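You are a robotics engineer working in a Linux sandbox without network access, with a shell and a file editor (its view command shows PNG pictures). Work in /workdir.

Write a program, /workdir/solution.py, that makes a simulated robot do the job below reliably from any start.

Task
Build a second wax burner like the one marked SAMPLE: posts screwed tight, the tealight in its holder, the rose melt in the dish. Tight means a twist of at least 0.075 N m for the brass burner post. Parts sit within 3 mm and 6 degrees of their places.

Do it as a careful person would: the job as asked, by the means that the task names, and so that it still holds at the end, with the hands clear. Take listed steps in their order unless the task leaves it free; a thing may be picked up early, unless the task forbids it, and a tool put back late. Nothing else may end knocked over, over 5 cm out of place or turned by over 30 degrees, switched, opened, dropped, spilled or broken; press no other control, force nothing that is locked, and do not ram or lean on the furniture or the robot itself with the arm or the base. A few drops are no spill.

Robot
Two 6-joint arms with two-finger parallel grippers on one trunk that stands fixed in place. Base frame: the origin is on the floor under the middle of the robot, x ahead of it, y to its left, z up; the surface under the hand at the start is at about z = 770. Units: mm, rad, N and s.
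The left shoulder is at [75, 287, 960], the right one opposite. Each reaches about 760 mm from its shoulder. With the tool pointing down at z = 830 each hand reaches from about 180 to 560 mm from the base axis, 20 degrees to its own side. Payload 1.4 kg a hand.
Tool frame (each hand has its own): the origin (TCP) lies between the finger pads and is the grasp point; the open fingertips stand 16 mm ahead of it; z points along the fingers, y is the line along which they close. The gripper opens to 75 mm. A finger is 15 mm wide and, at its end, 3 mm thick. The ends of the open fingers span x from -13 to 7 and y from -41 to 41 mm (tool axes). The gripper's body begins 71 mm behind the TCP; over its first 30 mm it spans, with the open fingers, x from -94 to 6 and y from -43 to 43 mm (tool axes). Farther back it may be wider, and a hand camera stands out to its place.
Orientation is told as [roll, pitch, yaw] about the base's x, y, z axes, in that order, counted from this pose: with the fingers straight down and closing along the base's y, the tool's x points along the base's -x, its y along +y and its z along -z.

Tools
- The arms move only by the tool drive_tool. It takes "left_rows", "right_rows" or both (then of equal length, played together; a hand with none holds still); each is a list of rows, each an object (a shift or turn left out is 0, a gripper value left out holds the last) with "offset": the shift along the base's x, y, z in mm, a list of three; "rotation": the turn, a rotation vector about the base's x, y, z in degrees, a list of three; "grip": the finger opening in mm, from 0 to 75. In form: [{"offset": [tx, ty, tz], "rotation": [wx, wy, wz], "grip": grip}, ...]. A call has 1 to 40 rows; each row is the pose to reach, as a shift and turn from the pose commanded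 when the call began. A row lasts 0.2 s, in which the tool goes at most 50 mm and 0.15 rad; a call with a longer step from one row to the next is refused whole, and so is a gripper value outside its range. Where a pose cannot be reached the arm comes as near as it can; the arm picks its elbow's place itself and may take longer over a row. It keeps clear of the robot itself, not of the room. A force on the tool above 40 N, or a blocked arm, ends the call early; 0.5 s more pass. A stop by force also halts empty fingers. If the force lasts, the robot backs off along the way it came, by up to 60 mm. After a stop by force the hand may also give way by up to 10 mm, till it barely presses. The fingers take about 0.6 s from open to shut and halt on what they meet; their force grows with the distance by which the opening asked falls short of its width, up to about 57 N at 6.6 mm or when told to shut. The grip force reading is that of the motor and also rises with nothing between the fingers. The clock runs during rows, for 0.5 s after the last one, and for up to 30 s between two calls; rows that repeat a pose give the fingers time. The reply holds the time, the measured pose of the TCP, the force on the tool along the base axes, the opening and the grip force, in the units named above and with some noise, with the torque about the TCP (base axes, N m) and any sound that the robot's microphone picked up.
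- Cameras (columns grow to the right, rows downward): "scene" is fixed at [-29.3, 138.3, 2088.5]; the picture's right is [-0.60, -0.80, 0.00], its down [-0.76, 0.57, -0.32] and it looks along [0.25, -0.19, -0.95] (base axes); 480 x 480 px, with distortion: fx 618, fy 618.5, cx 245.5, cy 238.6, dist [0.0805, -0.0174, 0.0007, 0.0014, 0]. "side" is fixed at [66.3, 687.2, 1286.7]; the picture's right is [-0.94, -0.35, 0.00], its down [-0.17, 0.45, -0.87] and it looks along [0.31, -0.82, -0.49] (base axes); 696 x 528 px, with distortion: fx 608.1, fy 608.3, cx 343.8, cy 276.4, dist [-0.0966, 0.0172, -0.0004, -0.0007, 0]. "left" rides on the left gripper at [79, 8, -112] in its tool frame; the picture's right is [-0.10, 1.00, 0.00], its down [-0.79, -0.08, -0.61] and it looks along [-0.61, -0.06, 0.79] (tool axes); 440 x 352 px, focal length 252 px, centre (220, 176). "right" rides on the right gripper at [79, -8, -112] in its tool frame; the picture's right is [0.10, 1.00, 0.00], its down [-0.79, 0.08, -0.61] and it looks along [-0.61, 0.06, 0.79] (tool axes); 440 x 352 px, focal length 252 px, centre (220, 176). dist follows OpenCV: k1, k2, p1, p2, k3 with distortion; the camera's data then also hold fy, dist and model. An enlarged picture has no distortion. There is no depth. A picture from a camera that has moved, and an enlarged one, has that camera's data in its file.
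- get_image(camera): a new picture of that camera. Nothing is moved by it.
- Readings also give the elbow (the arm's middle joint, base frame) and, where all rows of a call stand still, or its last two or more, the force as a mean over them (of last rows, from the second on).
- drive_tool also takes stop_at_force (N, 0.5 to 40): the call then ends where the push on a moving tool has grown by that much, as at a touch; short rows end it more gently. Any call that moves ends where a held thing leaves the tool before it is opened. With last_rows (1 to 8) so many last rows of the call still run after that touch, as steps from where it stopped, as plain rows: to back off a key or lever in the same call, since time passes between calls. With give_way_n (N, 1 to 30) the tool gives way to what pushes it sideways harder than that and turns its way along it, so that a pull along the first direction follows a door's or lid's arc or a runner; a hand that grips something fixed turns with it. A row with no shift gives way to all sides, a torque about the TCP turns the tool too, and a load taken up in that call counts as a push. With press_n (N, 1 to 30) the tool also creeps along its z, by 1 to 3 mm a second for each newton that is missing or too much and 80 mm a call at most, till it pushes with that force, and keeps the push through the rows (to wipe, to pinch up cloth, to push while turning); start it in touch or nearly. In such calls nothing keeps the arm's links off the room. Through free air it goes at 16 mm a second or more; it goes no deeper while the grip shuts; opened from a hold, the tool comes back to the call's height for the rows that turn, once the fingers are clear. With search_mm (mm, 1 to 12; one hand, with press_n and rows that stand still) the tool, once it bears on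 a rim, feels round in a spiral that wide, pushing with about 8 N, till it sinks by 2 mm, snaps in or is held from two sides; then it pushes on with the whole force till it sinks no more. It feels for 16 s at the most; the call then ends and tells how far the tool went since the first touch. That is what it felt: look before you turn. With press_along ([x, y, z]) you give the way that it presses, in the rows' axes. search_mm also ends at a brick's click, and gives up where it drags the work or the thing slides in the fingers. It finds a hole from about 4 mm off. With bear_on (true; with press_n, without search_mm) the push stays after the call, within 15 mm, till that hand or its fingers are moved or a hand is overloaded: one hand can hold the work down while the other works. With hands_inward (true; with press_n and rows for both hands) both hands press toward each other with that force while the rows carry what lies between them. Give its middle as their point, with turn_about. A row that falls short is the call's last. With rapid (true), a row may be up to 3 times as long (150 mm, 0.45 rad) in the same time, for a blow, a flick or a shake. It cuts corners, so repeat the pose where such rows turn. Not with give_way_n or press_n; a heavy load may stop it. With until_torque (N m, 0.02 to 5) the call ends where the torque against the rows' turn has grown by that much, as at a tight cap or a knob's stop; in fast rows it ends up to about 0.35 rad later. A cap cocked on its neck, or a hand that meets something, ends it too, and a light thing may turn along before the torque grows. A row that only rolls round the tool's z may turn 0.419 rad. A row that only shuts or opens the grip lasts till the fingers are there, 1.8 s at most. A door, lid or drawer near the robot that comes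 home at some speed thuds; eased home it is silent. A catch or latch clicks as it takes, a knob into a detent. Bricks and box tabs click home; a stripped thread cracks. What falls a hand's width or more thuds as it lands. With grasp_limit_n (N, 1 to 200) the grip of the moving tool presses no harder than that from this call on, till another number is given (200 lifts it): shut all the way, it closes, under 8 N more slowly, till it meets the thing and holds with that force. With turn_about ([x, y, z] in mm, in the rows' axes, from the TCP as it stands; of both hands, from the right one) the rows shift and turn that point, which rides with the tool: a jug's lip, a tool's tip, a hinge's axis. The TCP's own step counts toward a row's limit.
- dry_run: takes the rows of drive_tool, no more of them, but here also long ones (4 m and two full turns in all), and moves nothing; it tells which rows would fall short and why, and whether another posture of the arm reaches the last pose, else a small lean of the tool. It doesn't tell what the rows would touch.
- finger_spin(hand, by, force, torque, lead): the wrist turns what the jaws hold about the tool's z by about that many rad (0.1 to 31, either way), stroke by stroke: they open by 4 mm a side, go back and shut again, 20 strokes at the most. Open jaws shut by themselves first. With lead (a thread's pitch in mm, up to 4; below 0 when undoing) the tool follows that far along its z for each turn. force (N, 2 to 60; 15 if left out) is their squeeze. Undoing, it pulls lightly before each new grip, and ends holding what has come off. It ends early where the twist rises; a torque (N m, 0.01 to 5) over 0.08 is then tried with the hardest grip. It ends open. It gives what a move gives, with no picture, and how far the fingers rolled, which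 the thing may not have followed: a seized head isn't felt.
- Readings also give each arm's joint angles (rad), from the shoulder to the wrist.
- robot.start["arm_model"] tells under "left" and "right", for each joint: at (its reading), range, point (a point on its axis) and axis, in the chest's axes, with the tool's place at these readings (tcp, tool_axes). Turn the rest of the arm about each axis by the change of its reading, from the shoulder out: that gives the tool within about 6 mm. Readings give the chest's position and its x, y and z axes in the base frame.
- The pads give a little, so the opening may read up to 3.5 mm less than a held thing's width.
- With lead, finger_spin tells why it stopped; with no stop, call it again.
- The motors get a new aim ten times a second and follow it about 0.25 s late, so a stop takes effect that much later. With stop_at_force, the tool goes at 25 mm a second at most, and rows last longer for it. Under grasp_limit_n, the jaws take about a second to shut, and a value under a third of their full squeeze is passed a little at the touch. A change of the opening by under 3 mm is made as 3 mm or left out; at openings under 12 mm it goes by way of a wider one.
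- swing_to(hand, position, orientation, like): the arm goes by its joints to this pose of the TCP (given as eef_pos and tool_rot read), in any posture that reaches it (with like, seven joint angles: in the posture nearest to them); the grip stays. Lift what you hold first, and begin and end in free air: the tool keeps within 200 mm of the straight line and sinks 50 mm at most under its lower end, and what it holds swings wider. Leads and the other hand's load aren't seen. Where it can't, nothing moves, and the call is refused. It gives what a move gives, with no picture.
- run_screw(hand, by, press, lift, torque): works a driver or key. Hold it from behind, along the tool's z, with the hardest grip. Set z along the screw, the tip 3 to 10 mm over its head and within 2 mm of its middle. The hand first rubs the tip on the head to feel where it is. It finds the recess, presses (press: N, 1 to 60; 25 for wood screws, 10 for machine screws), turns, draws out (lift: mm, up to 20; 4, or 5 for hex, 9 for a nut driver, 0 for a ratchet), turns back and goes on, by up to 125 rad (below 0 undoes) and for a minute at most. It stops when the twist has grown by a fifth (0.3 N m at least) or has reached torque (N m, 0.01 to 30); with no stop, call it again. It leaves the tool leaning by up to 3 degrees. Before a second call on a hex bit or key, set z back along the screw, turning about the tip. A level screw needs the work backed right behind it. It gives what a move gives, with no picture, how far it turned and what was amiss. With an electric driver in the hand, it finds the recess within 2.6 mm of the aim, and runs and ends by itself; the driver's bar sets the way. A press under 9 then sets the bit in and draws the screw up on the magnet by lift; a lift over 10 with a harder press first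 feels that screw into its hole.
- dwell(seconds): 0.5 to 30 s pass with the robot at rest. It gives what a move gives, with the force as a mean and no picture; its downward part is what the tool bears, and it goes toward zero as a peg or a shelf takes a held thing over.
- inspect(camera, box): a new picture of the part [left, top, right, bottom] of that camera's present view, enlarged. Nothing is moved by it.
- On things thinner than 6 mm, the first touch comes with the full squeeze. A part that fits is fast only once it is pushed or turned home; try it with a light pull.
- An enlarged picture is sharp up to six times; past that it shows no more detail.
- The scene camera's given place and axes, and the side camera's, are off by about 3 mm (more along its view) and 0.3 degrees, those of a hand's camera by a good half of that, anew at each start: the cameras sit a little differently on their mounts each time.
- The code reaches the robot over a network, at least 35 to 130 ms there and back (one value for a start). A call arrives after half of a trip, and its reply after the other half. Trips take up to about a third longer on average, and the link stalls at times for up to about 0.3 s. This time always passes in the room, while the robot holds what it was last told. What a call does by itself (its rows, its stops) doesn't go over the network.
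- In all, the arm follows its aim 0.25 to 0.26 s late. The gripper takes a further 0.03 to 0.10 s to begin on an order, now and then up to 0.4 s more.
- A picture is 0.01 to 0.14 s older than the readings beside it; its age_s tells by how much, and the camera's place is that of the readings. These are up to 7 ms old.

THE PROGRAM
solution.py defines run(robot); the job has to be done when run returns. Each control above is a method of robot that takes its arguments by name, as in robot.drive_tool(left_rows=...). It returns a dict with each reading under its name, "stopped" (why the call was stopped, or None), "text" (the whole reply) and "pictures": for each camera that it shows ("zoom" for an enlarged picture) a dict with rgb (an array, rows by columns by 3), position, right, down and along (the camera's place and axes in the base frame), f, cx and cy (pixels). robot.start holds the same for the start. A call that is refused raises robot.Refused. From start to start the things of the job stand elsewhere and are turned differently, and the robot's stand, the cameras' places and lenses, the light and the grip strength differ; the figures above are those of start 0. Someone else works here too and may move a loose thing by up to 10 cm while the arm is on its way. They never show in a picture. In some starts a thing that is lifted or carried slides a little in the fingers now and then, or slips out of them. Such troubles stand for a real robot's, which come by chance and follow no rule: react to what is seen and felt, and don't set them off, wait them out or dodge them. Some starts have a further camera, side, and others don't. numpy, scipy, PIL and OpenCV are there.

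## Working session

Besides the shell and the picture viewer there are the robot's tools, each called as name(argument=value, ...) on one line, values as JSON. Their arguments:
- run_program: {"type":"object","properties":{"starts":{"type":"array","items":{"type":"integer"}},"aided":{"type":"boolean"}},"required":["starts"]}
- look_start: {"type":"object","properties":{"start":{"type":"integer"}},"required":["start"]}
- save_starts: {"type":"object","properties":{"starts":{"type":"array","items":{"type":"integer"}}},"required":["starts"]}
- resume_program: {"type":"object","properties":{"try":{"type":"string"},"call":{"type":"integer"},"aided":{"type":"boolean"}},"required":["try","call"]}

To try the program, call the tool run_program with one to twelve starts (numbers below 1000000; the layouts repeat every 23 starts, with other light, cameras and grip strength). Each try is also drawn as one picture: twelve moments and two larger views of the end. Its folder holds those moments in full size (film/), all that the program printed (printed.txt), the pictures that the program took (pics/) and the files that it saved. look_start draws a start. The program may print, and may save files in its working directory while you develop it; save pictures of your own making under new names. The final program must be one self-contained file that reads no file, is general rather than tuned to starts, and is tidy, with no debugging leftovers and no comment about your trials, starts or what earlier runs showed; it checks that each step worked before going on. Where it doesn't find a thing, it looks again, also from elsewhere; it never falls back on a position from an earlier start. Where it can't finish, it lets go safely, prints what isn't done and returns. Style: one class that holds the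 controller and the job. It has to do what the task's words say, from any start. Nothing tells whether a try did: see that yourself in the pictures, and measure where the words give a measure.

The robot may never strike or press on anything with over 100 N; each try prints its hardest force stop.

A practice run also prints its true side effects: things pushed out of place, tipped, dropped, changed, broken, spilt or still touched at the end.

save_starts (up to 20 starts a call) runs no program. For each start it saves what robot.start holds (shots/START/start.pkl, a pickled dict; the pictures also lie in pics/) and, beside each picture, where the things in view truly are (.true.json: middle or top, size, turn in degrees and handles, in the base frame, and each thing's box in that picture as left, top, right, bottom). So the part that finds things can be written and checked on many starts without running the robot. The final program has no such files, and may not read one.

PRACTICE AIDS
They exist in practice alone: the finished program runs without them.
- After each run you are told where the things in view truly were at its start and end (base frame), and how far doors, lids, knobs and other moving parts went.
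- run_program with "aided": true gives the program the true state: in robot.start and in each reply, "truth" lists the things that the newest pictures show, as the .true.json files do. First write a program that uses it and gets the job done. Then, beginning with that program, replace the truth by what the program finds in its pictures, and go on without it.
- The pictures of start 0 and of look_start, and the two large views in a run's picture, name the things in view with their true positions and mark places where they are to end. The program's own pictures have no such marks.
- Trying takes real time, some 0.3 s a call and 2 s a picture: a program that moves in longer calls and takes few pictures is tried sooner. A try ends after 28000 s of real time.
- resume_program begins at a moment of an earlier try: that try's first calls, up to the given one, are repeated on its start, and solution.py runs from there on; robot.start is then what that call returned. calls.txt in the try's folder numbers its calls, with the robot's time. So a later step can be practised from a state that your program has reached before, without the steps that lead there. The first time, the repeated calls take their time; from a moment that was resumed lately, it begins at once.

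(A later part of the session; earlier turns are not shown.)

```bash
cd /workdir; cat src/f_job.py
```

```text
    # ------------------------------------------------------------ handling

    def stance_on(self, frame, turn, hold):
        return self.stances_at(frame, [turn], hold[None])[0, 0]

    def sight(self, arm, part):
        """Measures a part that is about to be taken, after the thing that it stands in, unless it is hidden from here."""
        guide = part.carrier or part
        if self.screened(arm, self.stance(arm), part) > 0.55:
            return
        view = self.keep_sight(arm, guide)
        if guide.kind == 'block':
            seen = fit(view, SHAPES[part.kind], part.pose, (1.5, 1.5, 0.5, 0.5, 0.5, 0.01), self.covers(view, part), 3)
            if seen.match > 0.5:
                part.pose, part.local = seen.pose, inverse(guide.pose) @ seen.pose

    def reach(self, part, planner, opening, shares=(0.4, 0)):
        """Brings open fingers round a part by a plan, which is made anew if the part has been moved; gives the plan.

        The hand looks before each leg of the approach; shares: how much of the approach is left after each.
        """
        def grasp():
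            return self.stance_on(self.resting(part), plan.turn, plan.hold)

        for _ in range(4):
            plan = planner()
            if plan is None:
                if self.is_askew(part):
                    self.lost.append(part)
                raise Trouble(f'no hand can take hold of the {part.name} as needed')
            planned = grasp()
            self.travel(plan.arm, shifted(planned, plan.way), opening)
            for share in shares:
                self.sight(plan.arm, part)
                if np.linalg.norm(grasp() - planned) > 8:
                    self.go(plan.arm, [shifted(planned, plan.way)], step=12)
                    break
                self.settle(plan.arm, shifted(grasp(), share * plan.way), 0.8 + share)
            else:
                return plan
        raise Trouble(f'the {part.name} does not stay in its place')

    def clasp(self, arm, kind):
        handling = HANDLING[kind]
        self.set_grip(arm, 0, handling.force)
        if not -4.5 < arm.opening - handling.width < 3.5:
            self.set_grip(arm, handling.opening)
            raise Trouble(f'the fingers did not close on the {kind}')

    def pick(self, part, seat):
        plan = self.reach(part, lambda: self.plan_transfer(part, seat), HANDLING[part.kind].opening)
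        arm = plan.arm
        self.clasp(arm, part.kind)
        arm.load, arm.hold = part, plan.hold @ upright(0, 0, 0, -plan.turn if part.kind == 'ring' else 0)
        arm.hold[:3:2, 3] = carry(inverse(self.tool(arm)), self.resting(part)[:3, 3])[::2]
        arm.origin = [] if part.carrier or self.is_askew(part) else [Record(carrier=None, local=self.resting(part))]
        part.pose = part.carrier = None
        start = self.stance(arm)
        for rise in np.linspace(0, LIFT.get(part.kind, 16) + 2, 4)[1:]:
            self.go(arm, [shifted(start, (0, 0, rise))], step=4)
        self.measure_hold(arm, fresh=True)
        return arm

    def measure_hold(self, arm, fresh=False):
        """Looks how a part lies in the fingers: freshly taken it may lie a little off, later it may have slid down or swung."""
        part, model = arm.load, SHAPES[arm.load.kind]
        view = self.close_up(arm, part, self.tool(arm) @ arm.hold, 32 if part.kind == 'post' else 14)
        covers, doubt = self.covers(view, part), 1.3 if fresh else 0.3
        spread = {'ring': (2, 2, 2, 2, 2, 2), 'rose': (doubt, 0.7, 1.3, 0.3, 1, 0.01),
                  'post': (1, 0.7, 2, 0.5, 2, 0.01)}.get(part.kind, (doubt, 0.7, 1.3, 0.5, 2.5, 0.01))

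        def judged(guess, bonus):
            seen = fit(view, model, guess, spread, covers, 2.5)
            return seen.match * (0.45 + 0.55 * painted(view, model, seen.pose, covers)) + bonus, seen.pose

        def slid(swing):
            guess = view.tool @ pose(turn=(0, np.radians(swing), 0)) @ arm.hold
            tip = SHAPES['post foot'] if part.kind == 'post' else model
            play = np.clip(model.height - carry(inverse(arm.hold), FINGERTIPS)[:, 2].min() - 1, 0, 28)
            return judged(slide(view, tip, guess, box([0], [0], np.arange(-play, 5, 0.5)), covers), -abs(swing) / 100)

        results = [judged(view.tool @ arm.hold, 0.05 if fresh or part.kind == 'rose' else -0.03), slid(0)]
        if max(score for score, _ in results) < 0.58:
            results += [slid(swing) for swing in (-5, 5, -10, 10, -16, 16)]
        score, frame = max(results, key=lambda pair: pair[0])
        if score < 0.3:
            raise Trouble(f'the {part.name} does not show in the fingers')
        arm.hold = inverse(view.tool) @ frame

    def put(self, arm, seat):
        """Lowers the part in a hand into a seat, lets go, and lifts the hand clear."""
        part, turn, top = arm.load, self.turn_to_put(arm, seat), self.stages(arm.load.kind, seat)[0]
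        if turn is None:
            raise Trouble(f'the {part.name} cannot be put down as it is held')

        def above(height):
            return shifted(self.stance_on(self.place_of(seat), turn, righted(arm.hold)), (0, 0, height))

        self.travel(arm, above(top))
        try:
            self.descend(arm, seat, above)
        except Trouble:
            if not seat.carrier:
                self.let_go(arm)
            raise
        drop = self.drop_height(part.kind, arm.hold, seat)
        if not seat.carrier:
            self.go(arm, [above(drop - 1)], step=1, in_touch=True)
        self.set_grip(arm, HANDLING[part.kind].width + RELEASE)
        arm.load = None
        self.attach(part, seat)
        self.settle(arm, above(drop + 4), 1.2, 2, 3)
        self.go(arm, [above(top)], step=8)

    def descend(self, arm, seat, above):
        """Takes a part down into a seat, looking at both on the way; above gives the stance for a height over the seat."""
        part, stages = arm.load, self.stages(arm.load.kind, seat)
        for height in stages:
            planned = above(height)
            self.settle(arm, planned, 1.2)
            if seat.carrier:
                self.keep_sight(arm, self.guide_of(seat))
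            self.measure_hold(arm)
            if np.linalg.norm((above(height) - planned)[:3]) > 14:
                raise Trouble(f'the place for the {part.name} has shifted')
            self.settle(arm, above(height), 0.8)
        close_fit = seat.carrier and HANDLING[part.kind].sway
        if not (self.lower if not close_fit else self.thread_on if part.kind == 'post' else self.press_in)(arm, seat, above):
            if seat.carrier:
                self.go(arm, [above(stages[0])], step=5)
            raise Trouble(f'the {part.name} does not go into its place')

    def let_go(self, arm):
        """Lowers a part whose hold is in doubt till it bears on something, and leaves it there to be looked for."""
        part, start = arm.load, self.stance(arm)
        depth = carry(self.tool(arm), finger_points(arm.opening))[:, 2].min() - TABLE - 3
        for height in np.arange(0, -depth, -4.0) if self.is_gripping(arm) else ():
            if self.move(arm, [shifted(start, (0, 0, height))], step=2) or self.stance(arm)[2] > start[2] + height + 5:
                break
        self.set_grip(arm, HANDLING[part.kind].width + RELEASE)
        part.pose, arm.load = levelled(self.tool(arm) @ arm.hold, TABLE), None
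        self.lost.append(part)

    def is_gripping(self, arm):
        return self.readings[arm.name + '_opening'] > HANDLING[arm.load.kind].width - 6

    def lower(self, arm, seat, above):
        """Takes a part down the last bit, till it all but touches; tells whether it gets there."""
        drop = self.drop_height(arm.load.kind, arm.hold, seat)
        for height, tries in ((7, 3), (2, 7 if seat.carrier else 3)):
            miss = self.settle(arm, above(drop + height), 0.7, tries, 2)
        return miss[2] < 2.5 and not (seat.carrier and np.linalg.norm(miss[:2]) > 1.6)

    def press_in(self, arm, seat, above):
        """Presses a part into a close fit, circling a little; tells whether it has gone in.

        Pressing pushes the hand a little away from its shoulder. A part that is seen to ride on the rim is lifted,
        and its miss corrects the next try.
        """
        part, circling = arm.load, HANDLING[arm.load.kind].sway
        correction = -1.3 * unit(np.degrees(self.read_angles(arm, self.read_pose(arm))[0]))
        short = max(0, self.drop_height(part.kind, arm.hold, seat) - 1)
        for _ in range(8):
            self.settle(arm, shifted(above(circling[0] + 2), correction), 0.8, 4, 3)
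            self.go(arm, [shifted(above(0), correction + shift) for shift in sway(*circling)], in_touch=True)
            view = self.keep_sight(arm, self.guide_of(seat))
            spread = (2, 2, 2, 2, 2, 2 if part.kind == 'ring' else 0.01)
            foot = fit(view, SHAPES[part.kind], view.tool @ arm.hold, spread, self.covers(view, part), 3).pose[:3, 3]
            goal = self.place_of(seat)[:3, 3] + [0, 0, short]
            miss, ray = sighted_miss(view.camera[:3, 3], foot, goal)
            if np.linalg.norm(miss) < 2.2 and np.linalg.norm(foot - goal) < 3:
                return True
            miss = (miss + ray * max(3, (foot - goal)[2])) * [1, 1, 0]
            correction -= 0.7 * miss * min(1, 3 / np.linalg.norm(miss))
        return False

    def find_stud(self, arm, seat, reach):
        """Measures the base by the stud under a held post; gives the view, the stud's top, and whether it showed."""
        view = self.snap(arm, self.place_of(seat)[:3, 3] + [0, 0, 6], 32)
        model, covers = SHAPES['stud'], self.covers(view, self.base)
        base = fit(view, self.looks_of(self.base), self.base.pose, (2, 2, 0.3, 0.1, 0.1, 0.01), covers, 4).pose
        stud, shifts = base @ upright(*seat.local[:2, 3], 0), grid(reach, reach, 0.4)
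        guess = pose(shifts[np.argmax(edge_scores(view, model, stud, shifts, 0.25, covers))]) @ stud
        seen = fit(view, model, guess, (0.7, 0.7, 0.01, 0.01, 0.01, 0.01), covers, 1.2)
        if seen.match > 0.65:
            stud, ways = seen.pose, (seat.local[:2, 3], carry(inverse(base), seen.pose[:3, 3]))
            base = base @ pose(turn=(0, 0, np.diff([np.arctan2(way[1], way[0]) for way in ways])[0]))
        self.note(self.base, base)
        return view, carry(stud, (0, 0, STUD_TOP)), seen.match > 0.65

    def thread_on(self, arm, seat, above):
        """Lowers a post onto a stud, circling a little as it presses; tells whether it has sunk onto it.

        A post that has sunk looks nearer to the camera than the stud; any other miss corrects the next try.
        """
        if not self.find_stud(arm, seat, 5)[2]:
            return False
        self.settle(arm, above(13), 1.0)
        shifts, correction = [(0, 0, 13), (0, 0, 13), *sway(*HANDLING['post'].sway)], np.zeros(3)
        for _ in range(6):
            self.go(arm, [shifted(above(0), correction + shift) for shift in shifts], in_touch=True)
            view, top, _ = self.find_stud(arm, seat, 0)
            foot = fit(view, SHAPES['post'], view.tool @ arm.hold, (1, 1, 3, 1, 2, 0.01), reach=3).pose[:3, 3]
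            miss, ray = sighted_miss(view.camera[:3, 3], foot, top)
            sunk = miss[:2] @ ray[:2] / (ray[:2] @ ray[:2])
            aside = np.linalg.norm((miss - sunk * ray)[:2])
            if 3.6 < sunk < 8 and aside < 1.2 and foot[2] < top[2] - 2.5:
                return True
            if aside > 0.8 or not 0.5 < sunk < 3.6:
                correction -= 0.7 * miss * min(1, 4 / np.linalg.norm(miss))
        return False

    @staticmethod
    def guide_of(seat):
        """The part by which a seat is measured."""
        return seat.carrier.carrier if seat.carrier.kind == 'holder' else seat.carrier

    def bring(self, part, seat):
        """Takes a part to a seat, by way of spots on the counter where no single hold does well; gives the arm that put it.

        A part that is still held after a setback goes on as it is; after the next one it is taken anew.
        """
        for arm in self.arms:
            if arm.load is part and len(self.setbacks) % 2 and self.turn_to_put(arm, seat) is not None:
                break
            self.set_down(arm)
        else:
            for other in self.parts.values():
                if other is not part and self.is_hemmed_in(other):
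                    self.set_aside(other, [upright(self.counter[0, 0] + 100, other.pose[1, 3])])
            for _ in range(2):
                plan = self.plan_transfer(part, seat)
                if plan and (plan.merit > FAIR or part.kind == 'post'):
                    break
                if not self.set_aside(part, [part.pose, self.place_of(seat)], seat, plan.merit + 6 if plan else -np.inf):
                    break
            arm = self.pick(part, seat)
        self.put(arm, seat)
        return arm

    def set_aside(self, part, near, onward=None, least=-np.inf):
        """Moves a part to a free spot on the counter; tells whether there is one."""
        seat = self.plan_stop(part, near, onward, least)
        if seat:
            self.put(self.pick(part, seat), seat)
        return bool(seat)

    def set_down(self, arm):
        """Puts what a hand holds, if anything, on the bare counter."""
        if arm.load:
            near = [self.tool(arm)]
            for seat in self.free_seats(arm.load, near) + (arm.origin or self.free_seats(arm.load, near, True)):
                if self.turn_to_put(arm, seat) is not None:
                    return self.put(arm, seat)
            self.let_go(arm)
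            raise Trouble(f'there is no free spot for the {self.lost[-1].name}')

    def nudge(self, part, seat):
        """Slides a part to the middle of a wide seat by closing the fingers on it there; gives the arm."""
        off, opening = (part.pose - self.place_of(seat))[:3, 3], HANDLING[part.kind].width + RELEASE
        self.attach(part, seat)
        plan = self.reach(part, lambda: self.plan_nudge(part, off, opening), opening, (0.45, 0.2, 0.08, 0))
        self.set_grip(plan.arm, 0, HANDLING[part.kind].force)
        self.set_grip(plan.arm, opening)
        self.go(plan.arm, [shifted(self.stance(plan.arm), plan.way)], step=8)
        return plan.arm

    def attach(self, part, seat):
        part.carrier, part.local = seat.carrier, seat.local
        self.note(part, self.place_of(seat))

    def is_near(self, part, seat):
        """Whether a part that counts as loose has been seen in or next to a seat."""
        if part.pose is None or part.carrier:
            return False
        middles = [carry(frame, (0, 0, SHAPES[part.kind].height / 2)) for frame in (part.pose, self.place_of(seat))]
        return np.linalg.norm(middles[0] - middles[1]) < 7 and lean_of(part.pose) < (30 if part.kind == 'rose' else 8)

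    def measure_seat(self, arm, part):
        """Looks how a part sits on its carrier; gives its pose in the frame of its seat, or None if it is not there."""
        view = self.keep_sight(arm, self.guide_of(part))
        model, starts = SHAPES['rose head' if part.kind == 'rose' else part.kind], [part.pose]
        spread = {'ring': (1.5, 1.5, 1.5, 2, 2, 2), 'post': (0.3, 0.3, 3, 1, 1, 0.01),
                  'rose': (2, 2, 0.3, 1, 1, 0.01)}.get(part.kind, (1.5, 1.5, 0.6, 2, 2, 0.01))
        if part.kind != 'post':
            view = self.close_up(arm, part, part.pose, 10)
        if part.kind not in ('post', 'rose'):
            starts += [part.pose @ pose((0, 0, model.radius / 12), 0.08 * unit(way)) for way in range(0, 360, 60)]
        seen = max((fit(view, model, start, spread, self.covers(view, part), 3) for start in starts),
                   key=lambda one: one.match - lean_of(inverse(part.pose) @ one.pose) / 100)
        return inverse(part.pose) @ seen.pose if seen.match > 0.45 else None

    def sits(self, part, seat, arm=None):
        """Looks whether a part sits in a seat, with the hand that has put it there, if any; if not, it counts as loose."""
        before, middle = part.pose, np.array([0, 0, SHAPES[part.kind].height / 2])
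        self.attach(part, seat)
        if arm is None or part.kind == 'rose':
            arm = self.visit(seat.carrier, arm, 0 if part.kind == 'rose' else 20)
        off = self.measure_seat(arm, part)
        allowed = {'rose': (7, 7, 5), 'tealight': (3.5, 3.5, 4)}.get(part.kind, (2.6, 2.6, 2.2))
        if off is None or np.linalg.norm((carry(off, middle) - middle) / allowed) > 1 or lean_of(off) > 3.5:
            part.carrier, part.pose = None, before
            return False
        self.attach(part, Record(carrier=seat.carrier, local=levelled(seat.local @ off, seat.local[2, 3])))
        return True

    # ------------------------------------------------------------ the steps of the job

    def draw_base_forward(self):
        """Pulls the base by a stud to a spot clear of the shelf, after taking things out of its way."""
        for arm in self.arms:
            self.set_down(arm)
        for _ in range(8):
            self.work = self.choose_work_spot()
            blockers = [part for part in self.blockers(self.work[:3, 3]) if part.kind not in FOOTPRINTS]
            if blockers:
                if not any(self.set_aside(part, [part.pose]) for part in sorted(blockers, key=lambda part: -SHAPES[part.kind].radius)):
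                    raise Trouble(f'there is no free spot for the {blockers[0].name}')
            elif gap(self.work, self.base.pose) > 12:
                self.drag()
            else:
                return

    def drag(self):
        origin = self.base.pose
        plan = self.reach(self.base, lambda: self.plan_drag((self.work - self.base.pose)[:3, 3] * [1, 1, 0]), HANDLING['stud'].opening)
        arm, shift = plan.arm, (self.work - self.base.pose)[:3, 3] * [1, 1, 0]
        if gap(origin, self.base.pose) < 8:
            self.clasp(arm, 'stud')
            start, origin = self.stance(arm), self.base.pose
            try:
                for share in np.linspace(0, 1, int(np.linalg.norm(shift) / 40) + 2)[1:]:
                    self.go(arm, [shifted(start, share * shift)], step=5)
                self.settle(arm, shifted(start, shift), 4, 2, 5)
            finally:
                self.note(self.base, pose((self.stance(arm) - start)[:3] * [1, 1, 0]) @ origin)
                self.set_grip(arm, HANDLING['stud'].opening)
        self.go(arm, [shifted(self.stance(arm), (0, 0, 30))], step=8)
        self.keep_sight(arm, self.base)

    def install(self, part):
        """Puts a part in its place, unless it is there, and checks that it sits."""
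        carrier, height = SEATS[part.kind]
        carrier = self.parts[carrier]
        middle = -carrier.local[:2, 3] @ carrier.local[:2, :2] / 2 if part.kind == 'rose' else (0, 0)
        seat, part.carrier = Record(carrier=carrier, local=upright(*middle, height)), None
        arm = None if self.is_near(part, seat) and self.sits(part, seat) else self.bring(part, seat)
        for allowed in (1.3, 1.3, 1.8, 2.5):
            if arm and not self.sits(part, seat, arm):
                self.lost.append(part)
                raise Trouble(f'the {part.name} does not sit right')
            if part.kind != 'rose' or gap(part.pose, self.place_of(seat)) < allowed:
                return
            arm = self.nudge(part, seat)
        raise Trouble(f'the {part.name} does not stay in the middle')

    def mount_post(self, stud):
        """Stands a post on a stud, unless one is there, and screws it tight."""
        seat = Record(carrier=self.base, local=upright(*stud, SEATS['post'][1] + THREAD))
        posts = [part for part in self.parts.values() if part.kind == 'post' and not part.done]
        post = next((post for post in posts if post.carrier is not self.parts['block']), None)
        if post is None:
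            plans = [(self.plan_transfer(post, seat), post) for post in posts]
            post = max(plans, key=lambda pair: pair[0].merit if pair[0] else -np.inf)[1]
        if self.is_near(post, seat):
            self.attach(post, seat)
        if post.carrier is not self.base:
            self.bring(post, seat)
        self.screw(post, stud)
        post.done = True

    def measure_thread(self, arm, post, stud):
        """How far a post still stands above the base."""
        off = self.measure_seat(arm, post)
        if off is None:
            self.lost.append(post)
            raise Trouble(f'{post.name} does not stand on its stud')
        left = post.local[2, 3] + off[2, 3] - SEATS['post'][1]
        post.local = upright(*stud, SEATS['post'][1] + np.clip(left, 0, THREAD + 2))
        self.note(self.base, self.base.pose)
        return left

    def screw(self, post, stud):
        """Turns a post down until it is tight.

        It is tight when the twist stops two strokes running, or when the heavy base turns along with it.
        Both take well over the twist asked for.
        """
        opening = HANDLING['post'].opening
        plan = self.reach(post, lambda: self.plan_strokes(post), opening)
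        arm, heading, stops = plan.arm, yaw_of(post.pose) + plan.turn, 0

        def arc(start, end):
            turns = np.linspace(-start, -end, int(abs(end - start) / 10) + 2)
            return self.stances_at(upright(*post.pose[:3, 3], heading), turns, plan.hold[None])[0]

        def stroke(watched):
            """One clockwise stroke; tells whether the twist has stopped it, and how far the base went along."""
            marks, before = np.linspace(0, plan.stroke, int(plan.stroke / 50) + 2 if watched else 2), yaw_of(self.base.pose)
            for start, end in zip(marks, marks[1:]):
                stopped = self.move(arm, arc(start, end)[1:], turn=8, in_touch=True, until_torque=TIGHT)
                if stopped and 'torque' not in stopped:
                    raise Trouble(f'the {arm.name} arm was stopped: {stopped}')
                guesses = [post.pose @ upright(0, 0, 0, -turn) @ inverse(post.local) for turn in range(0, 41, 8)]
                shown = (watched or stopped) and self.locate(arm, self.base, guesses, (4, 4, 3, 1.5, 1.5, 2))
                along = wrap(before - yaw_of(self.base.pose))
                if stopped or not shown or along > 14:
                    break
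            return bool(stopped), along

        for _ in range(int(360 * (THREAD / PITCH + 3) / plan.stroke)):
            left = self.measure_thread(arm, post, stud)
            self.settle(arm, arc(0, 0)[0], 0.9)
            self.clasp(arm, 'post')
            try:
                stopped, along = stroke(left < 0.5 or stops)
            finally:
                self.set_grip(arm, opening)
            stops = stops + 1 if stopped else 0
            if stops == 2 or along > (5 if stopped else 14):
                self.go(arm, [shifted(self.stance(arm), (0, 0, 30))], step=8)
                if self.measure_thread(arm, post, stud) > 1.3:
                    raise Trouble(f'{post.name} is tight before it is down')
                post.local = upright(*stud, SEATS['post'][1])
                return
            self.go(arm, arc(wrap(arc(0, 0)[0, 3] - self.stance(arm)[3]), 0), turn=8)
        raise Trouble(f'{post.name} does not get tight')

    def retire(self, arm):
        self.set_down(arm)
        self.park(arm)

    # ------------------------------------------------------------ the whole job

    def persist(self, step, *arguments):
        """Does a step; after trouble it takes stock and tries again in another way."""
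        self.setbacks = []
        for remaining in range(5, -1, -1):
            try:
                self.take_stock()
                return step(*arguments)
            except (Trouble, self.robot.Refused):
                if not remaining:
                    raise
                if self.busy:
                    self.setbacks.append((self.busy, self.stance(self.busy)))

    def take_stock(self):
        """Notes what has left the fingers, and looks for all that is lost."""
        for arm in self.arms:
            arm.opening = self.readings[arm.name + '_opening']
            if arm.load and not self.is_gripping(arm):
                self.let_go(arm)
        while self.lost:
            part = self.lost[0]
            last, part.carrier = part.pose, None
            try:
                self.search([part], last[:2, 3], fallen=part.kind in SEATS)
            finally:
                self.note(part, last if part.pose is None else part.pose)
            self.lost.pop(0)

    def build(self):
        steps = [('measuring the arms', self.learn_arms), ('finding the parts', self.find_things),
                 ('making room for the work', self.draw_base_forward),
                 ('measuring the arms at the work', self.calibrate, 8, (4, 4, 4, 1, 1, 2)),
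                 ('the holder', self.install, self.parts['holder']),
                 *[(f'post {number}', self.mount_post, stud) for number, stud in enumerate(STUDS, 1)],
                 *[(f'the {name}', self.install, self.parts[name]) for name in ('tealight', 'ring', 'dish', 'rose')]]
        try:
            while steps:
                self.persist(*steps[0][1:])
                steps.pop(0)
            print('The wax burner is built.')
        except Exception as trouble:
            print(f'Stopped: {trouble}. Not done:', ', '.join(step[0] for step in steps))
        self.lost = []
        for arm in self.arms:
            try:
                self.persist(self.retire, arm)
            except Exception as trouble:
                print(f'The {arm.name} hand is not clear: {trouble}.')


def run(robot):
    BurnerBuilder(robot).build()
```

```bash
cd /workdir; cat src/c_motion.py
```

```text
class BurnerBuilder:
    """The controller and the job."""

    def __init__(self, robot):
        self.robot = robot
        self.readings = dict(robot.start)
        self.parts = {name: Record(name=name, kind=name.split()[0], pose=None, carrier=None, local=None, done=False)
                      for name in ('sample', 'base', 'block', 'post 1', 'post 2', 'post 3', 'dish', 'holder', 'tealight',
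                                   'rose', 'ring')}
        for number, hole in enumerate(BLOCK_HOLES, 1):
            post = self.parts[f'post {number}']
            post.carrier, post.local = self.parts['block'], hole
        self.base = self.parts['base']
        self.counter = np.array([[255, -520], [865, 520.0]])
        self.sightings, self.spots, self.lost, self.setbacks = [], [], [], []
        self.work = self.busy = None
        self.furniture = {'anything far': prism(upright(1020, 0), 2000, half=(500, 2000))}
        self.arms = []
        for name, side in SIDES.items():
            arm = Record(name=name, side=side, errors=np.zeros(11), opening=75.0, load=None, hold=None, origin=[], woods=[])
            arm.sent = self.read_pose(arm)
            arm.mount = inverse(arm.sent) @ self.camera_of(robot.start['pictures'][name])
            arm.eye = arm.mount
            self.arms.append(arm)

    # ------------------------------------------------------------ readings and motion

    @staticmethod
    def camera_of(picture):
        left, _, right = np.linalg.svd(np.array([picture['right'], picture['down'], picture['along']]).T)
        return pose(picture['position'], left @ right)

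    def read_pose(self, arm):
        turn = Rotation.from_euler('xyz', self.readings[arm.name + '_tool_rot']).as_matrix()
        return pose(self.readings[arm.name + '_eef_pos'], turn @ DOWN)

    @staticmethod
    def read_angles(arm, read):
        angles = solve_arm(arm.side, read[None])[0][0]
        if np.isnan(angles).any():
            raise Trouble(f'the {arm.name} arm is at the end of its reach')
        return angles

    def true_pose(self, arm, read):
        """Where the tool is when it reads so."""
        return true_tool(arm.side, self.read_angles(arm, read), arm.errors)

    def pose_to_send(self, arm, true):
        angles = self.read_angles(arm, inverse(stand(arm.side, arm.errors)) @ true) - arm.errors[:6]
        return tool_at(arm.side, angles - sag(angles - sag(angles)))

    def tool(self, arm):
        return self.true_pose(arm, self.read_pose(arm))

    def stance(self, arm):
        return stance_of(self.tool(arm))

    def drive(self, arm, rows, **options):
        self.busy = arm
        reply = self.robot.drive_tool(**{arm.name + '_rows': rows}, **options)
        self.readings.update(reply)
        return reply['stopped']

    def move(self, arm, stances, step=30.0, turn=6.5, in_touch=False, **options):
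        """Goes through these stances; returns why it was stopped, or None.

        In free air the rows start from the measured pose, which takes out the arm's lag.
        In touch they go on from the last aim, so that the pressure stays known.
        """
        if not in_touch:
            arm.sent = self.read_pose(arm)
        path = between([stance_of(self.true_pose(arm, arm.sent)), *stances], step, turn)
        aims = [self.pose_to_send(arm, frame) for frame in frames(path)]
        for first in range(0, len(aims), 40):
            rows = [{'offset': (aim[:3, 3] - arm.sent[:3, 3]).tolist(),
                     'rotation': Rotation.from_matrix(aim[:3, :3] @ arm.sent[:3, :3].T).as_rotvec(degrees=True).tolist()}
                    for aim in aims[first:first + 40]]
            stopped = self.drive(arm, rows, **options)
            arm.sent, reached = aims[first + len(rows) - 1], self.read_pose(arm)
            if 'out of reach' in self.readings['text'] and (len(aims) > first + 40 or np.linalg.norm((arm.sent - reached)[:3, 3]) > 25):
                stopped = stopped or 'a pose is out of reach'
            if stopped:
                arm.sent = reached
                return stopped
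        return None

    def go(self, arm, stances, **options):
        stopped = self.move(arm, stances, **options)
        if stopped:
            raise Trouble(f'the {arm.name} arm was stopped: {stopped}')

    def settle(self, arm, goal, within=0.5, tries=12, step=8.0):
        """Goes to a nearby stance and corrects until the readings agree with it; gives what the tool or its load is off."""
        point, strain = arm.hold[:3, 3] if arm.load else np.zeros(3), np.zeros(3)
        for _ in range(tries):
            way = np.linalg.norm((goal - self.stance(arm))[:3])
            self.go(arm, [goal], step=min(step, way / 3.5 + 0.01), turn=3)
            miss = carry(self.tool(arm), point) - carry(frames(goal), point)
            if np.linalg.norm(miss * [1, 1, 0.5]) < within and np.linalg.norm((self.stance(arm) - goal)[3:]) < 2 * within:
                break
            strain += miss
            if np.linalg.norm(strain) > 24:
                raise Trouble(f'the {arm.name} hand is held up by something')
        return miss

    def set_grip(self, arm, opening, force=200):
        self.drive(arm, [{'grip': opening}], grasp_limit_n=force)
        arm.opening = self.readings[arm.name + '_opening']

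    # ------------------------------------------------------------ keeping clear

    def obstacles(self, skip=()):
        known = {part.name: self.bulk(part) for part in self.parts.values() if part.pose is not None}
        if len(known) + sum(bool(arm.load) for arm in self.arms) < len(self.parts):
            known['anything unseen'] = [prism(upright(0, 0), TABLE + 130, half=(2000, 2000))]
        known.update({name: [one] for name, one in self.furniture.items()})
        return [one for name, prisms in known.items() if name not in skip for one in prisms]

    @staticmethod
    def bulk(part):
        """The obstacles that stand for a part."""
        model, frame, foot = SHAPES[part.kind], part.pose, part.pose[2, 3]
        if part.kind in FOOTPRINTS:
            return [prism(frame, foot + model.height, half=FOOTPRINTS[part.kind])]
        if lean_of(frame) > 5:
            axis = carry(frame, np.linspace((0, 0, 0), (0, 0, model.height), 2 + int(model.height / model.radius / 2)))
            return [prism(pose(point), point[2] + model.radius * np.hypot(*frame[:2, 2]), model.radius) for point in axis]
        if part.kind == 'base':
            return [prism(frame, foot + 19.5, 64)] + [prism(frame @ upright(x, y), foot + STUD_TOP, 3) for x, y in STUDS]
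        if part.kind == 'post':
            return [prism(frame, foot + 85, 7.5), prism(frame, foot + model.height, 3)]
        return [prism(frame, foot + model.height, model.radius)]

    def clearance(self, arm, stances, opening, skip=(), load=None):
        """How far the arm, and a load given as (kind, pose in the tool), stay from all things; below 0: not possible."""
        stances = np.asarray(stances, float)
        tools = frames(stances.reshape(-1, 6))
        shoulder = stand(arm.side, arm.errors)
        angles, links = solve_arm(arm.side, inverse(shoulder) @ tools)
        links[..., :3] = carry(shoulder, links[..., :3])
        read = angles - arm.errors[:6]
        play = 150 * np.c_[read - JOINT_LOW, JOINT_HIGH - read, angles[:, 2] - JOINT_LOW[2]].min(1)
        able = play > -15
        balls = hand_balls(opening)
        size = len(balls)
        if load:
            model = SHAPES[load[0]]
            skin = [model.radius * unit(angle) + [0, 0, z] for angle in range(0, 360, int(np.clip(700 / model.radius, 10, 90)))
                    for z in np.linspace(0, model.height, 2 + int(model.height) // 30)]
            balls = np.vstack([balls, np.c_[carry(load[1], skin), np.zeros(len(skin))]])
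        tools = tools[able]
        hand = np.tile(balls, (len(tools), 1, 1))
        hand[..., :3] = balls[:, :3] @ tools[:, :3, :3].transpose(0, 2, 1) + tools[:, None, :3, 3]
        result = np.full(len(able), -99.0)
        result[able] = np.min([play[able], distances(np.concatenate([hand, links[able]], 1), self.obstacles(skip)),
                               2.5 * from_trunk(arm.side, np.concatenate([hand[:, :size], links[able, :5]], 1)),
                               10 * ((hand[:, :size, 2] - balls[:size, 3]).min(1) - TABLE)], 0)
        return result.reshape(stances.shape[:-1])

    def route(self, arm, start, goal, opening, load=None):
        """The shortest way between two stances, by way of at most two raised or drawn-back ones; None if there is none."""
        def room(stances):
            return self.clearance(arm, stances, opening, (), load)

        def length(one, other):
            way = other - one
            return np.linalg.norm(way * [1, 1, 1.5, 1, 1, 1]) + np.linalg.norm(way[:2]) * max(0, TABLE + 75 - min(one[2], other[2])) / 40

        def stations(end):
            inward = np.array([60, 300 * arm.side, end[2]]) - end[:3]
            ways = [unit(180), -unit(end[3]), inward / np.linalg.norm(inward)]
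            spots = np.unique([shifted(end, way * back + [0, 0, rise]) for way in ways for back in (0, 50, 110, 180, 250)
                               for rise in (0, 12, 35, 70, 115, 160)], axis=0)
            homes = [[x, y * arm.side, 970, -25 * arm.side, *(end[4:] if load else (20, 0))] for x in (290, 350) for y in (30, 200)]
            spots = np.vstack([spots, homes])
            return spots[room(spots) >= need - 0.01]

        def roomy(stances, margin):
            """Which stances keep a margin; near the ends a smaller one will do."""
            ramps = ends - 1 + 0.2 * np.linalg.norm(stances[:, None] - [start, goal], axis=2)
            return room(stances) >= ramps.min(1).clip(None, margin)

        def is_free(one, other):
            key = (*one, *other)
            if key not in known:
                known[key] = roomy(between([one, other], 9, 4), margin).all()
            return known[key]

        ends = room([start, goal])
        if ends[1] < 0:
            return None
        if load and np.linalg.norm((goal - start)[:2]) > 60:
            way = self.low_way(start, goal, load, lambda stances: roomy(stances, 19))
            if way is not None and roomy(between([start, *way], 9, 4), 12).all():
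                return way
        for margin in (14, 5, 1.5):
            known, need = {}, min(margin, *ends)
            pairs = sorted(product(stations(start), stations(goal)),
                           key=lambda pair: length(start, pair[0]) + length(*pair) + length(pair[1], goal))
            for one, other in pairs:
                if is_free(start, one) and is_free(other, goal) and is_free(one, other):
                    return [one, other, goal]
        return None

    def low_way(self, start, goal, load, roomy):
        """A way that keeps a load low and over the bare counter as far as it can, where a fall does it the least harm."""
        way, spacing = goal - start, 22.0
        low, high = np.minimum(way[:3], 0) / spacing - [5, 5, 0], np.maximum(way[:3], 0) / spacing + [5, 5, 4]
        shifts = spacing * box(*map(np.arange, low.round(), high.round() + 1))
        near, far = np.linalg.norm(shifts, axis=1), np.linalg.norm(shifts - way[:3], axis=1)
        stances = start + np.c_[shifts, np.outer(near / (near + far), way[3:])]
        feet = (frames(stances) @ load[1])[:, :3, 3]
        shadows = np.c_[feet[:, :2], np.tile([TABLE, SHAPES[load[0]].radius + 10], (len(feet), 1))][:, None]
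        over = distances(shadows, self.obstacles(self.furniture)) < 0
        costs = 1 + (feet[:, 2] - TABLE) / 40 + 5 * over + 8 * (feet[:, 0] < self.counter[0, 0] + 50)
        numbers = cheapest_way(shifts, np.where(roomy(stances), costs, np.inf), np.argmin(near), np.argmin(far), spacing)
        if numbers is None:
            return None
        path = np.array([start, *stances[numbers[1:-1]], goal])
        return [*(path[:-2] + 2 * path[1:-1] + path[2:]) / 4, goal]

    def way_out(self, arm, stance, load):
        """Small steps from a cramped stance into the open, each to the roomiest stance near by."""
        steps, way = box(*[(-1, 0, 1)] * 3) * 5, [stance]
        steps = np.array([[*shift, *turn] for shift in steps for turn in 0.6 * steps])
        for _ in range(25):
            nearby = way[-1] + steps
            room = self.clearance(arm, nearby, arm.opening, (), load)
            way.append(nearby[np.argmax(room + 0.15 * steps[:, 2] - 0.02 * np.abs(nearby[:, 4:] - [20, 0]).sum(1))])
            if room.max() > 40:
                break
        return way

    def travel(self, arm, goal, opening=None):
        """Takes a hand to a stance by a free way, with the other one out of the way."""
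        for other in self.arms:
            if other is not arm:
                self.park(other)
        if opening and opening < arm.opening - 3:
            self.set_grip(arm, opening)
        self.follow(arm, goal)
        if opening and opening > arm.opening + 3:
            self.set_grip(arm, opening)

    def follow(self, arm, goal):
        load = arm.load and (arm.load.kind, arm.hold)
        way = self.route(arm, self.stance(arm), goal, arm.opening, load)
        if way is None and self.clearance(arm, [goal], arm.opening, (), load)[0] >= 0:
            leaving, arriving = self.way_out(arm, self.stance(arm), load), self.way_out(arm, goal, load)[::-1]
            way = self.route(arm, leaving[-1], arriving[0], arm.opening, load)
            way = way and [*leaving[1:], *way, *arriving[1:]]
        if way is None:
            raise Trouble(f'the {arm.name} arm has no free way')
        self.go(arm, way, step=30 if not arm.load else 12 if arm.load.kind == 'post' else 18)

    def withdraw(self, arm):
        """Lifts a hand above all that may stand on the counter."""
        stance = self.stance(arm)
        if stance[2] < 950:
            goals = np.array([[stance[0] - back, stance[1], 975, *stance[3:]] for back in range(0, 251, 50)]
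                             + [[320, stance[1], 975, 0, 20, 0], [320, 200 * arm.side, 975, 0, 20, 0]])
            self.follow(arm, goals[np.argmax(self.clearance(arm, goals, arm.opening) > 15)])

    def park(self, arm):
        rest = np.array([270, 400 * arm.side, 980, 0, 15, 0.0])
        if np.linalg.norm(self.stance(arm) - rest) > 50:
            self.follow(arm, rest)

    # ------------------------------------------------------------ looking

    def snap(self, arm, point=None, radius=0.0):
        """A view from a hand's camera: the whole picture, or one enlarged round a point."""
        if point is None:
            picture = self.robot.get_image(camera=arm.name)['pictures'][arm.name]
        else:
            whole = self.robot.start['pictures'][arm.name]
            size = np.array(whole['rgb'].shape[1::-1])
            local = carry(inverse(self.tool(arm) @ arm.eye), point)
            depth = max(local[2], 30)
            half = size * np.clip(radius * whole['f'] / depth * np.linalg.norm(local) / depth / size[1], 1 / 10, 1 / 2)
            middle = np.clip([whole['cx'], whole['cy']] + whole['f'] * local[:2] / depth, half, size - half)
            box = np.r_[middle - half, middle + half].round().astype(int).tolist()
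            picture = self.robot.inspect(camera=arm.name, box=box)['pictures']['zoom']
        read = self.camera_of(picture) @ inverse(arm.mount)
        tool = self.true_pose(arm, read)
        view = make_view(picture, tool @ arm.eye, tool, arm.opening)
        if len(arm.woods) < 15:
            arm.woods.append(wood_tone(view, arm.woods))
        view.arm, view.read, view.tool, view.wood = arm, read, tool, np.median(arm.woods, 0)
        return view

    @staticmethod
    def aimed(arm, point, distance, heading, tilt, bank=0.0):
        """The stance from which a hand's camera sees a point at that distance, clear of the fingers."""
        stance = np.array([0, 0, 0, heading, tilt, bank], float)
        sight = arm.eye[:3, 3] + distance * np.array([-np.sin(0.33), 0, np.cos(0.33)])
        return shifted(stance, point - carry(frames(stance), sight))

    def screened(self, arm, stances, part):
        """For each stance, the share of a loose part that other things hide from the hand's camera."""
        model, eyes = SHAPES[part.kind], (frames(stances) @ arm.eye)[..., :3, 3]
        spots = circle(0.6 * model.radius, 0, 6) + np.outer(np.linspace(0.2, 0.9, 6), (0, 0, model.height))
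        covers = [] if part.carrier else self.things_besides(part)
        return np.mean([hidden(eyes, spot, covers) for spot in carry(part.pose, spots)], 0)

    def viewpoint(self, part, arm=None, tilt=20, unlike=None):
        """An arm that can, by preference the given one, and its stance for a near look at a part, across a given ray if any."""
        model = self.looks_of(part)
        point, ideal = carry(part.pose, (0, 0, model.height / 2)), 170 + model.radius
        choices = np.array(list(product(ideal + np.array([0, 50, 110, 180, 260]), range(-120, 121, 15), range(0, 41, 10))))
        best = Record(cost=np.inf, arm=None, stance=None)
        for one in self.arms:
            stances = np.array([self.aimed(one, point, *choice) for choice in choices])
            room = self.clearance(one, stances, 75, (), one.load and (one.load.kind, one.hold))
            costs = (choices[:, 0] + 4 * np.abs(choices[:, 2] - tilt) - 20 * self.merit(one, stances, room.clip(None, 22) - 15)
                     + 120 * (one is not arm) + 1000 * bool(one.load) + 1000 * (stances[:, 0] < 220))
            costs += (600 if unlike is None else 250) * self.screened(one, stances, part)
            if unlike is not None:
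                rays = point - (frames(stances) @ one.eye)[:, :3, 3]
                costs += 900 * (rays @ unlike / np.linalg.norm(rays, axis=1)).clip(0.65)
            if costs.min() < best.cost:
                best = Record(cost=costs.min(), arm=one, stance=stances[np.argmin(costs)])
        return best.arm, best.stance

    def varied_views(self, arm, point, count):
        """Stances that see a point with the joints set as differently as possible, in a short round."""
        stances = np.array([self.aimed(arm, point, *choice) for choice in product(
            (170, 210, 260, 320, 380), range(-120, 121, 15), range(-15, 50, 10), (-20, 0, 20))])
        sight = point - (frames(stances) @ arm.eye)[:, :3, 3]
        slanted = np.hypot(sight[:, 0], sight[:, 1]) > -0.3 * sight[:, 2]
        stances = stances[(self.clearance(arm, stances, 75) > 22) & (stances[:, 0] > 230) & slanted]
        angles = solve_arm(arm.side, frames(stances))[0] * [2, 1.5, 1, 1, 1, 0.7]
        chosen = [np.argmin(np.linalg.norm(angles - np.median(angles, 0), axis=1))]
        while len(chosen) < count:
            chosen.append(np.argmax(np.linalg.norm(angles[:, None] - angles[chosen], axis=2).min(1)))
        tour = [chosen.pop(0)]
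        while chosen:
            tour.append(chosen.pop(np.argmin(np.linalg.norm(stances[chosen] - stances[tour[-1]], axis=1))))
        return stances[tour]
```

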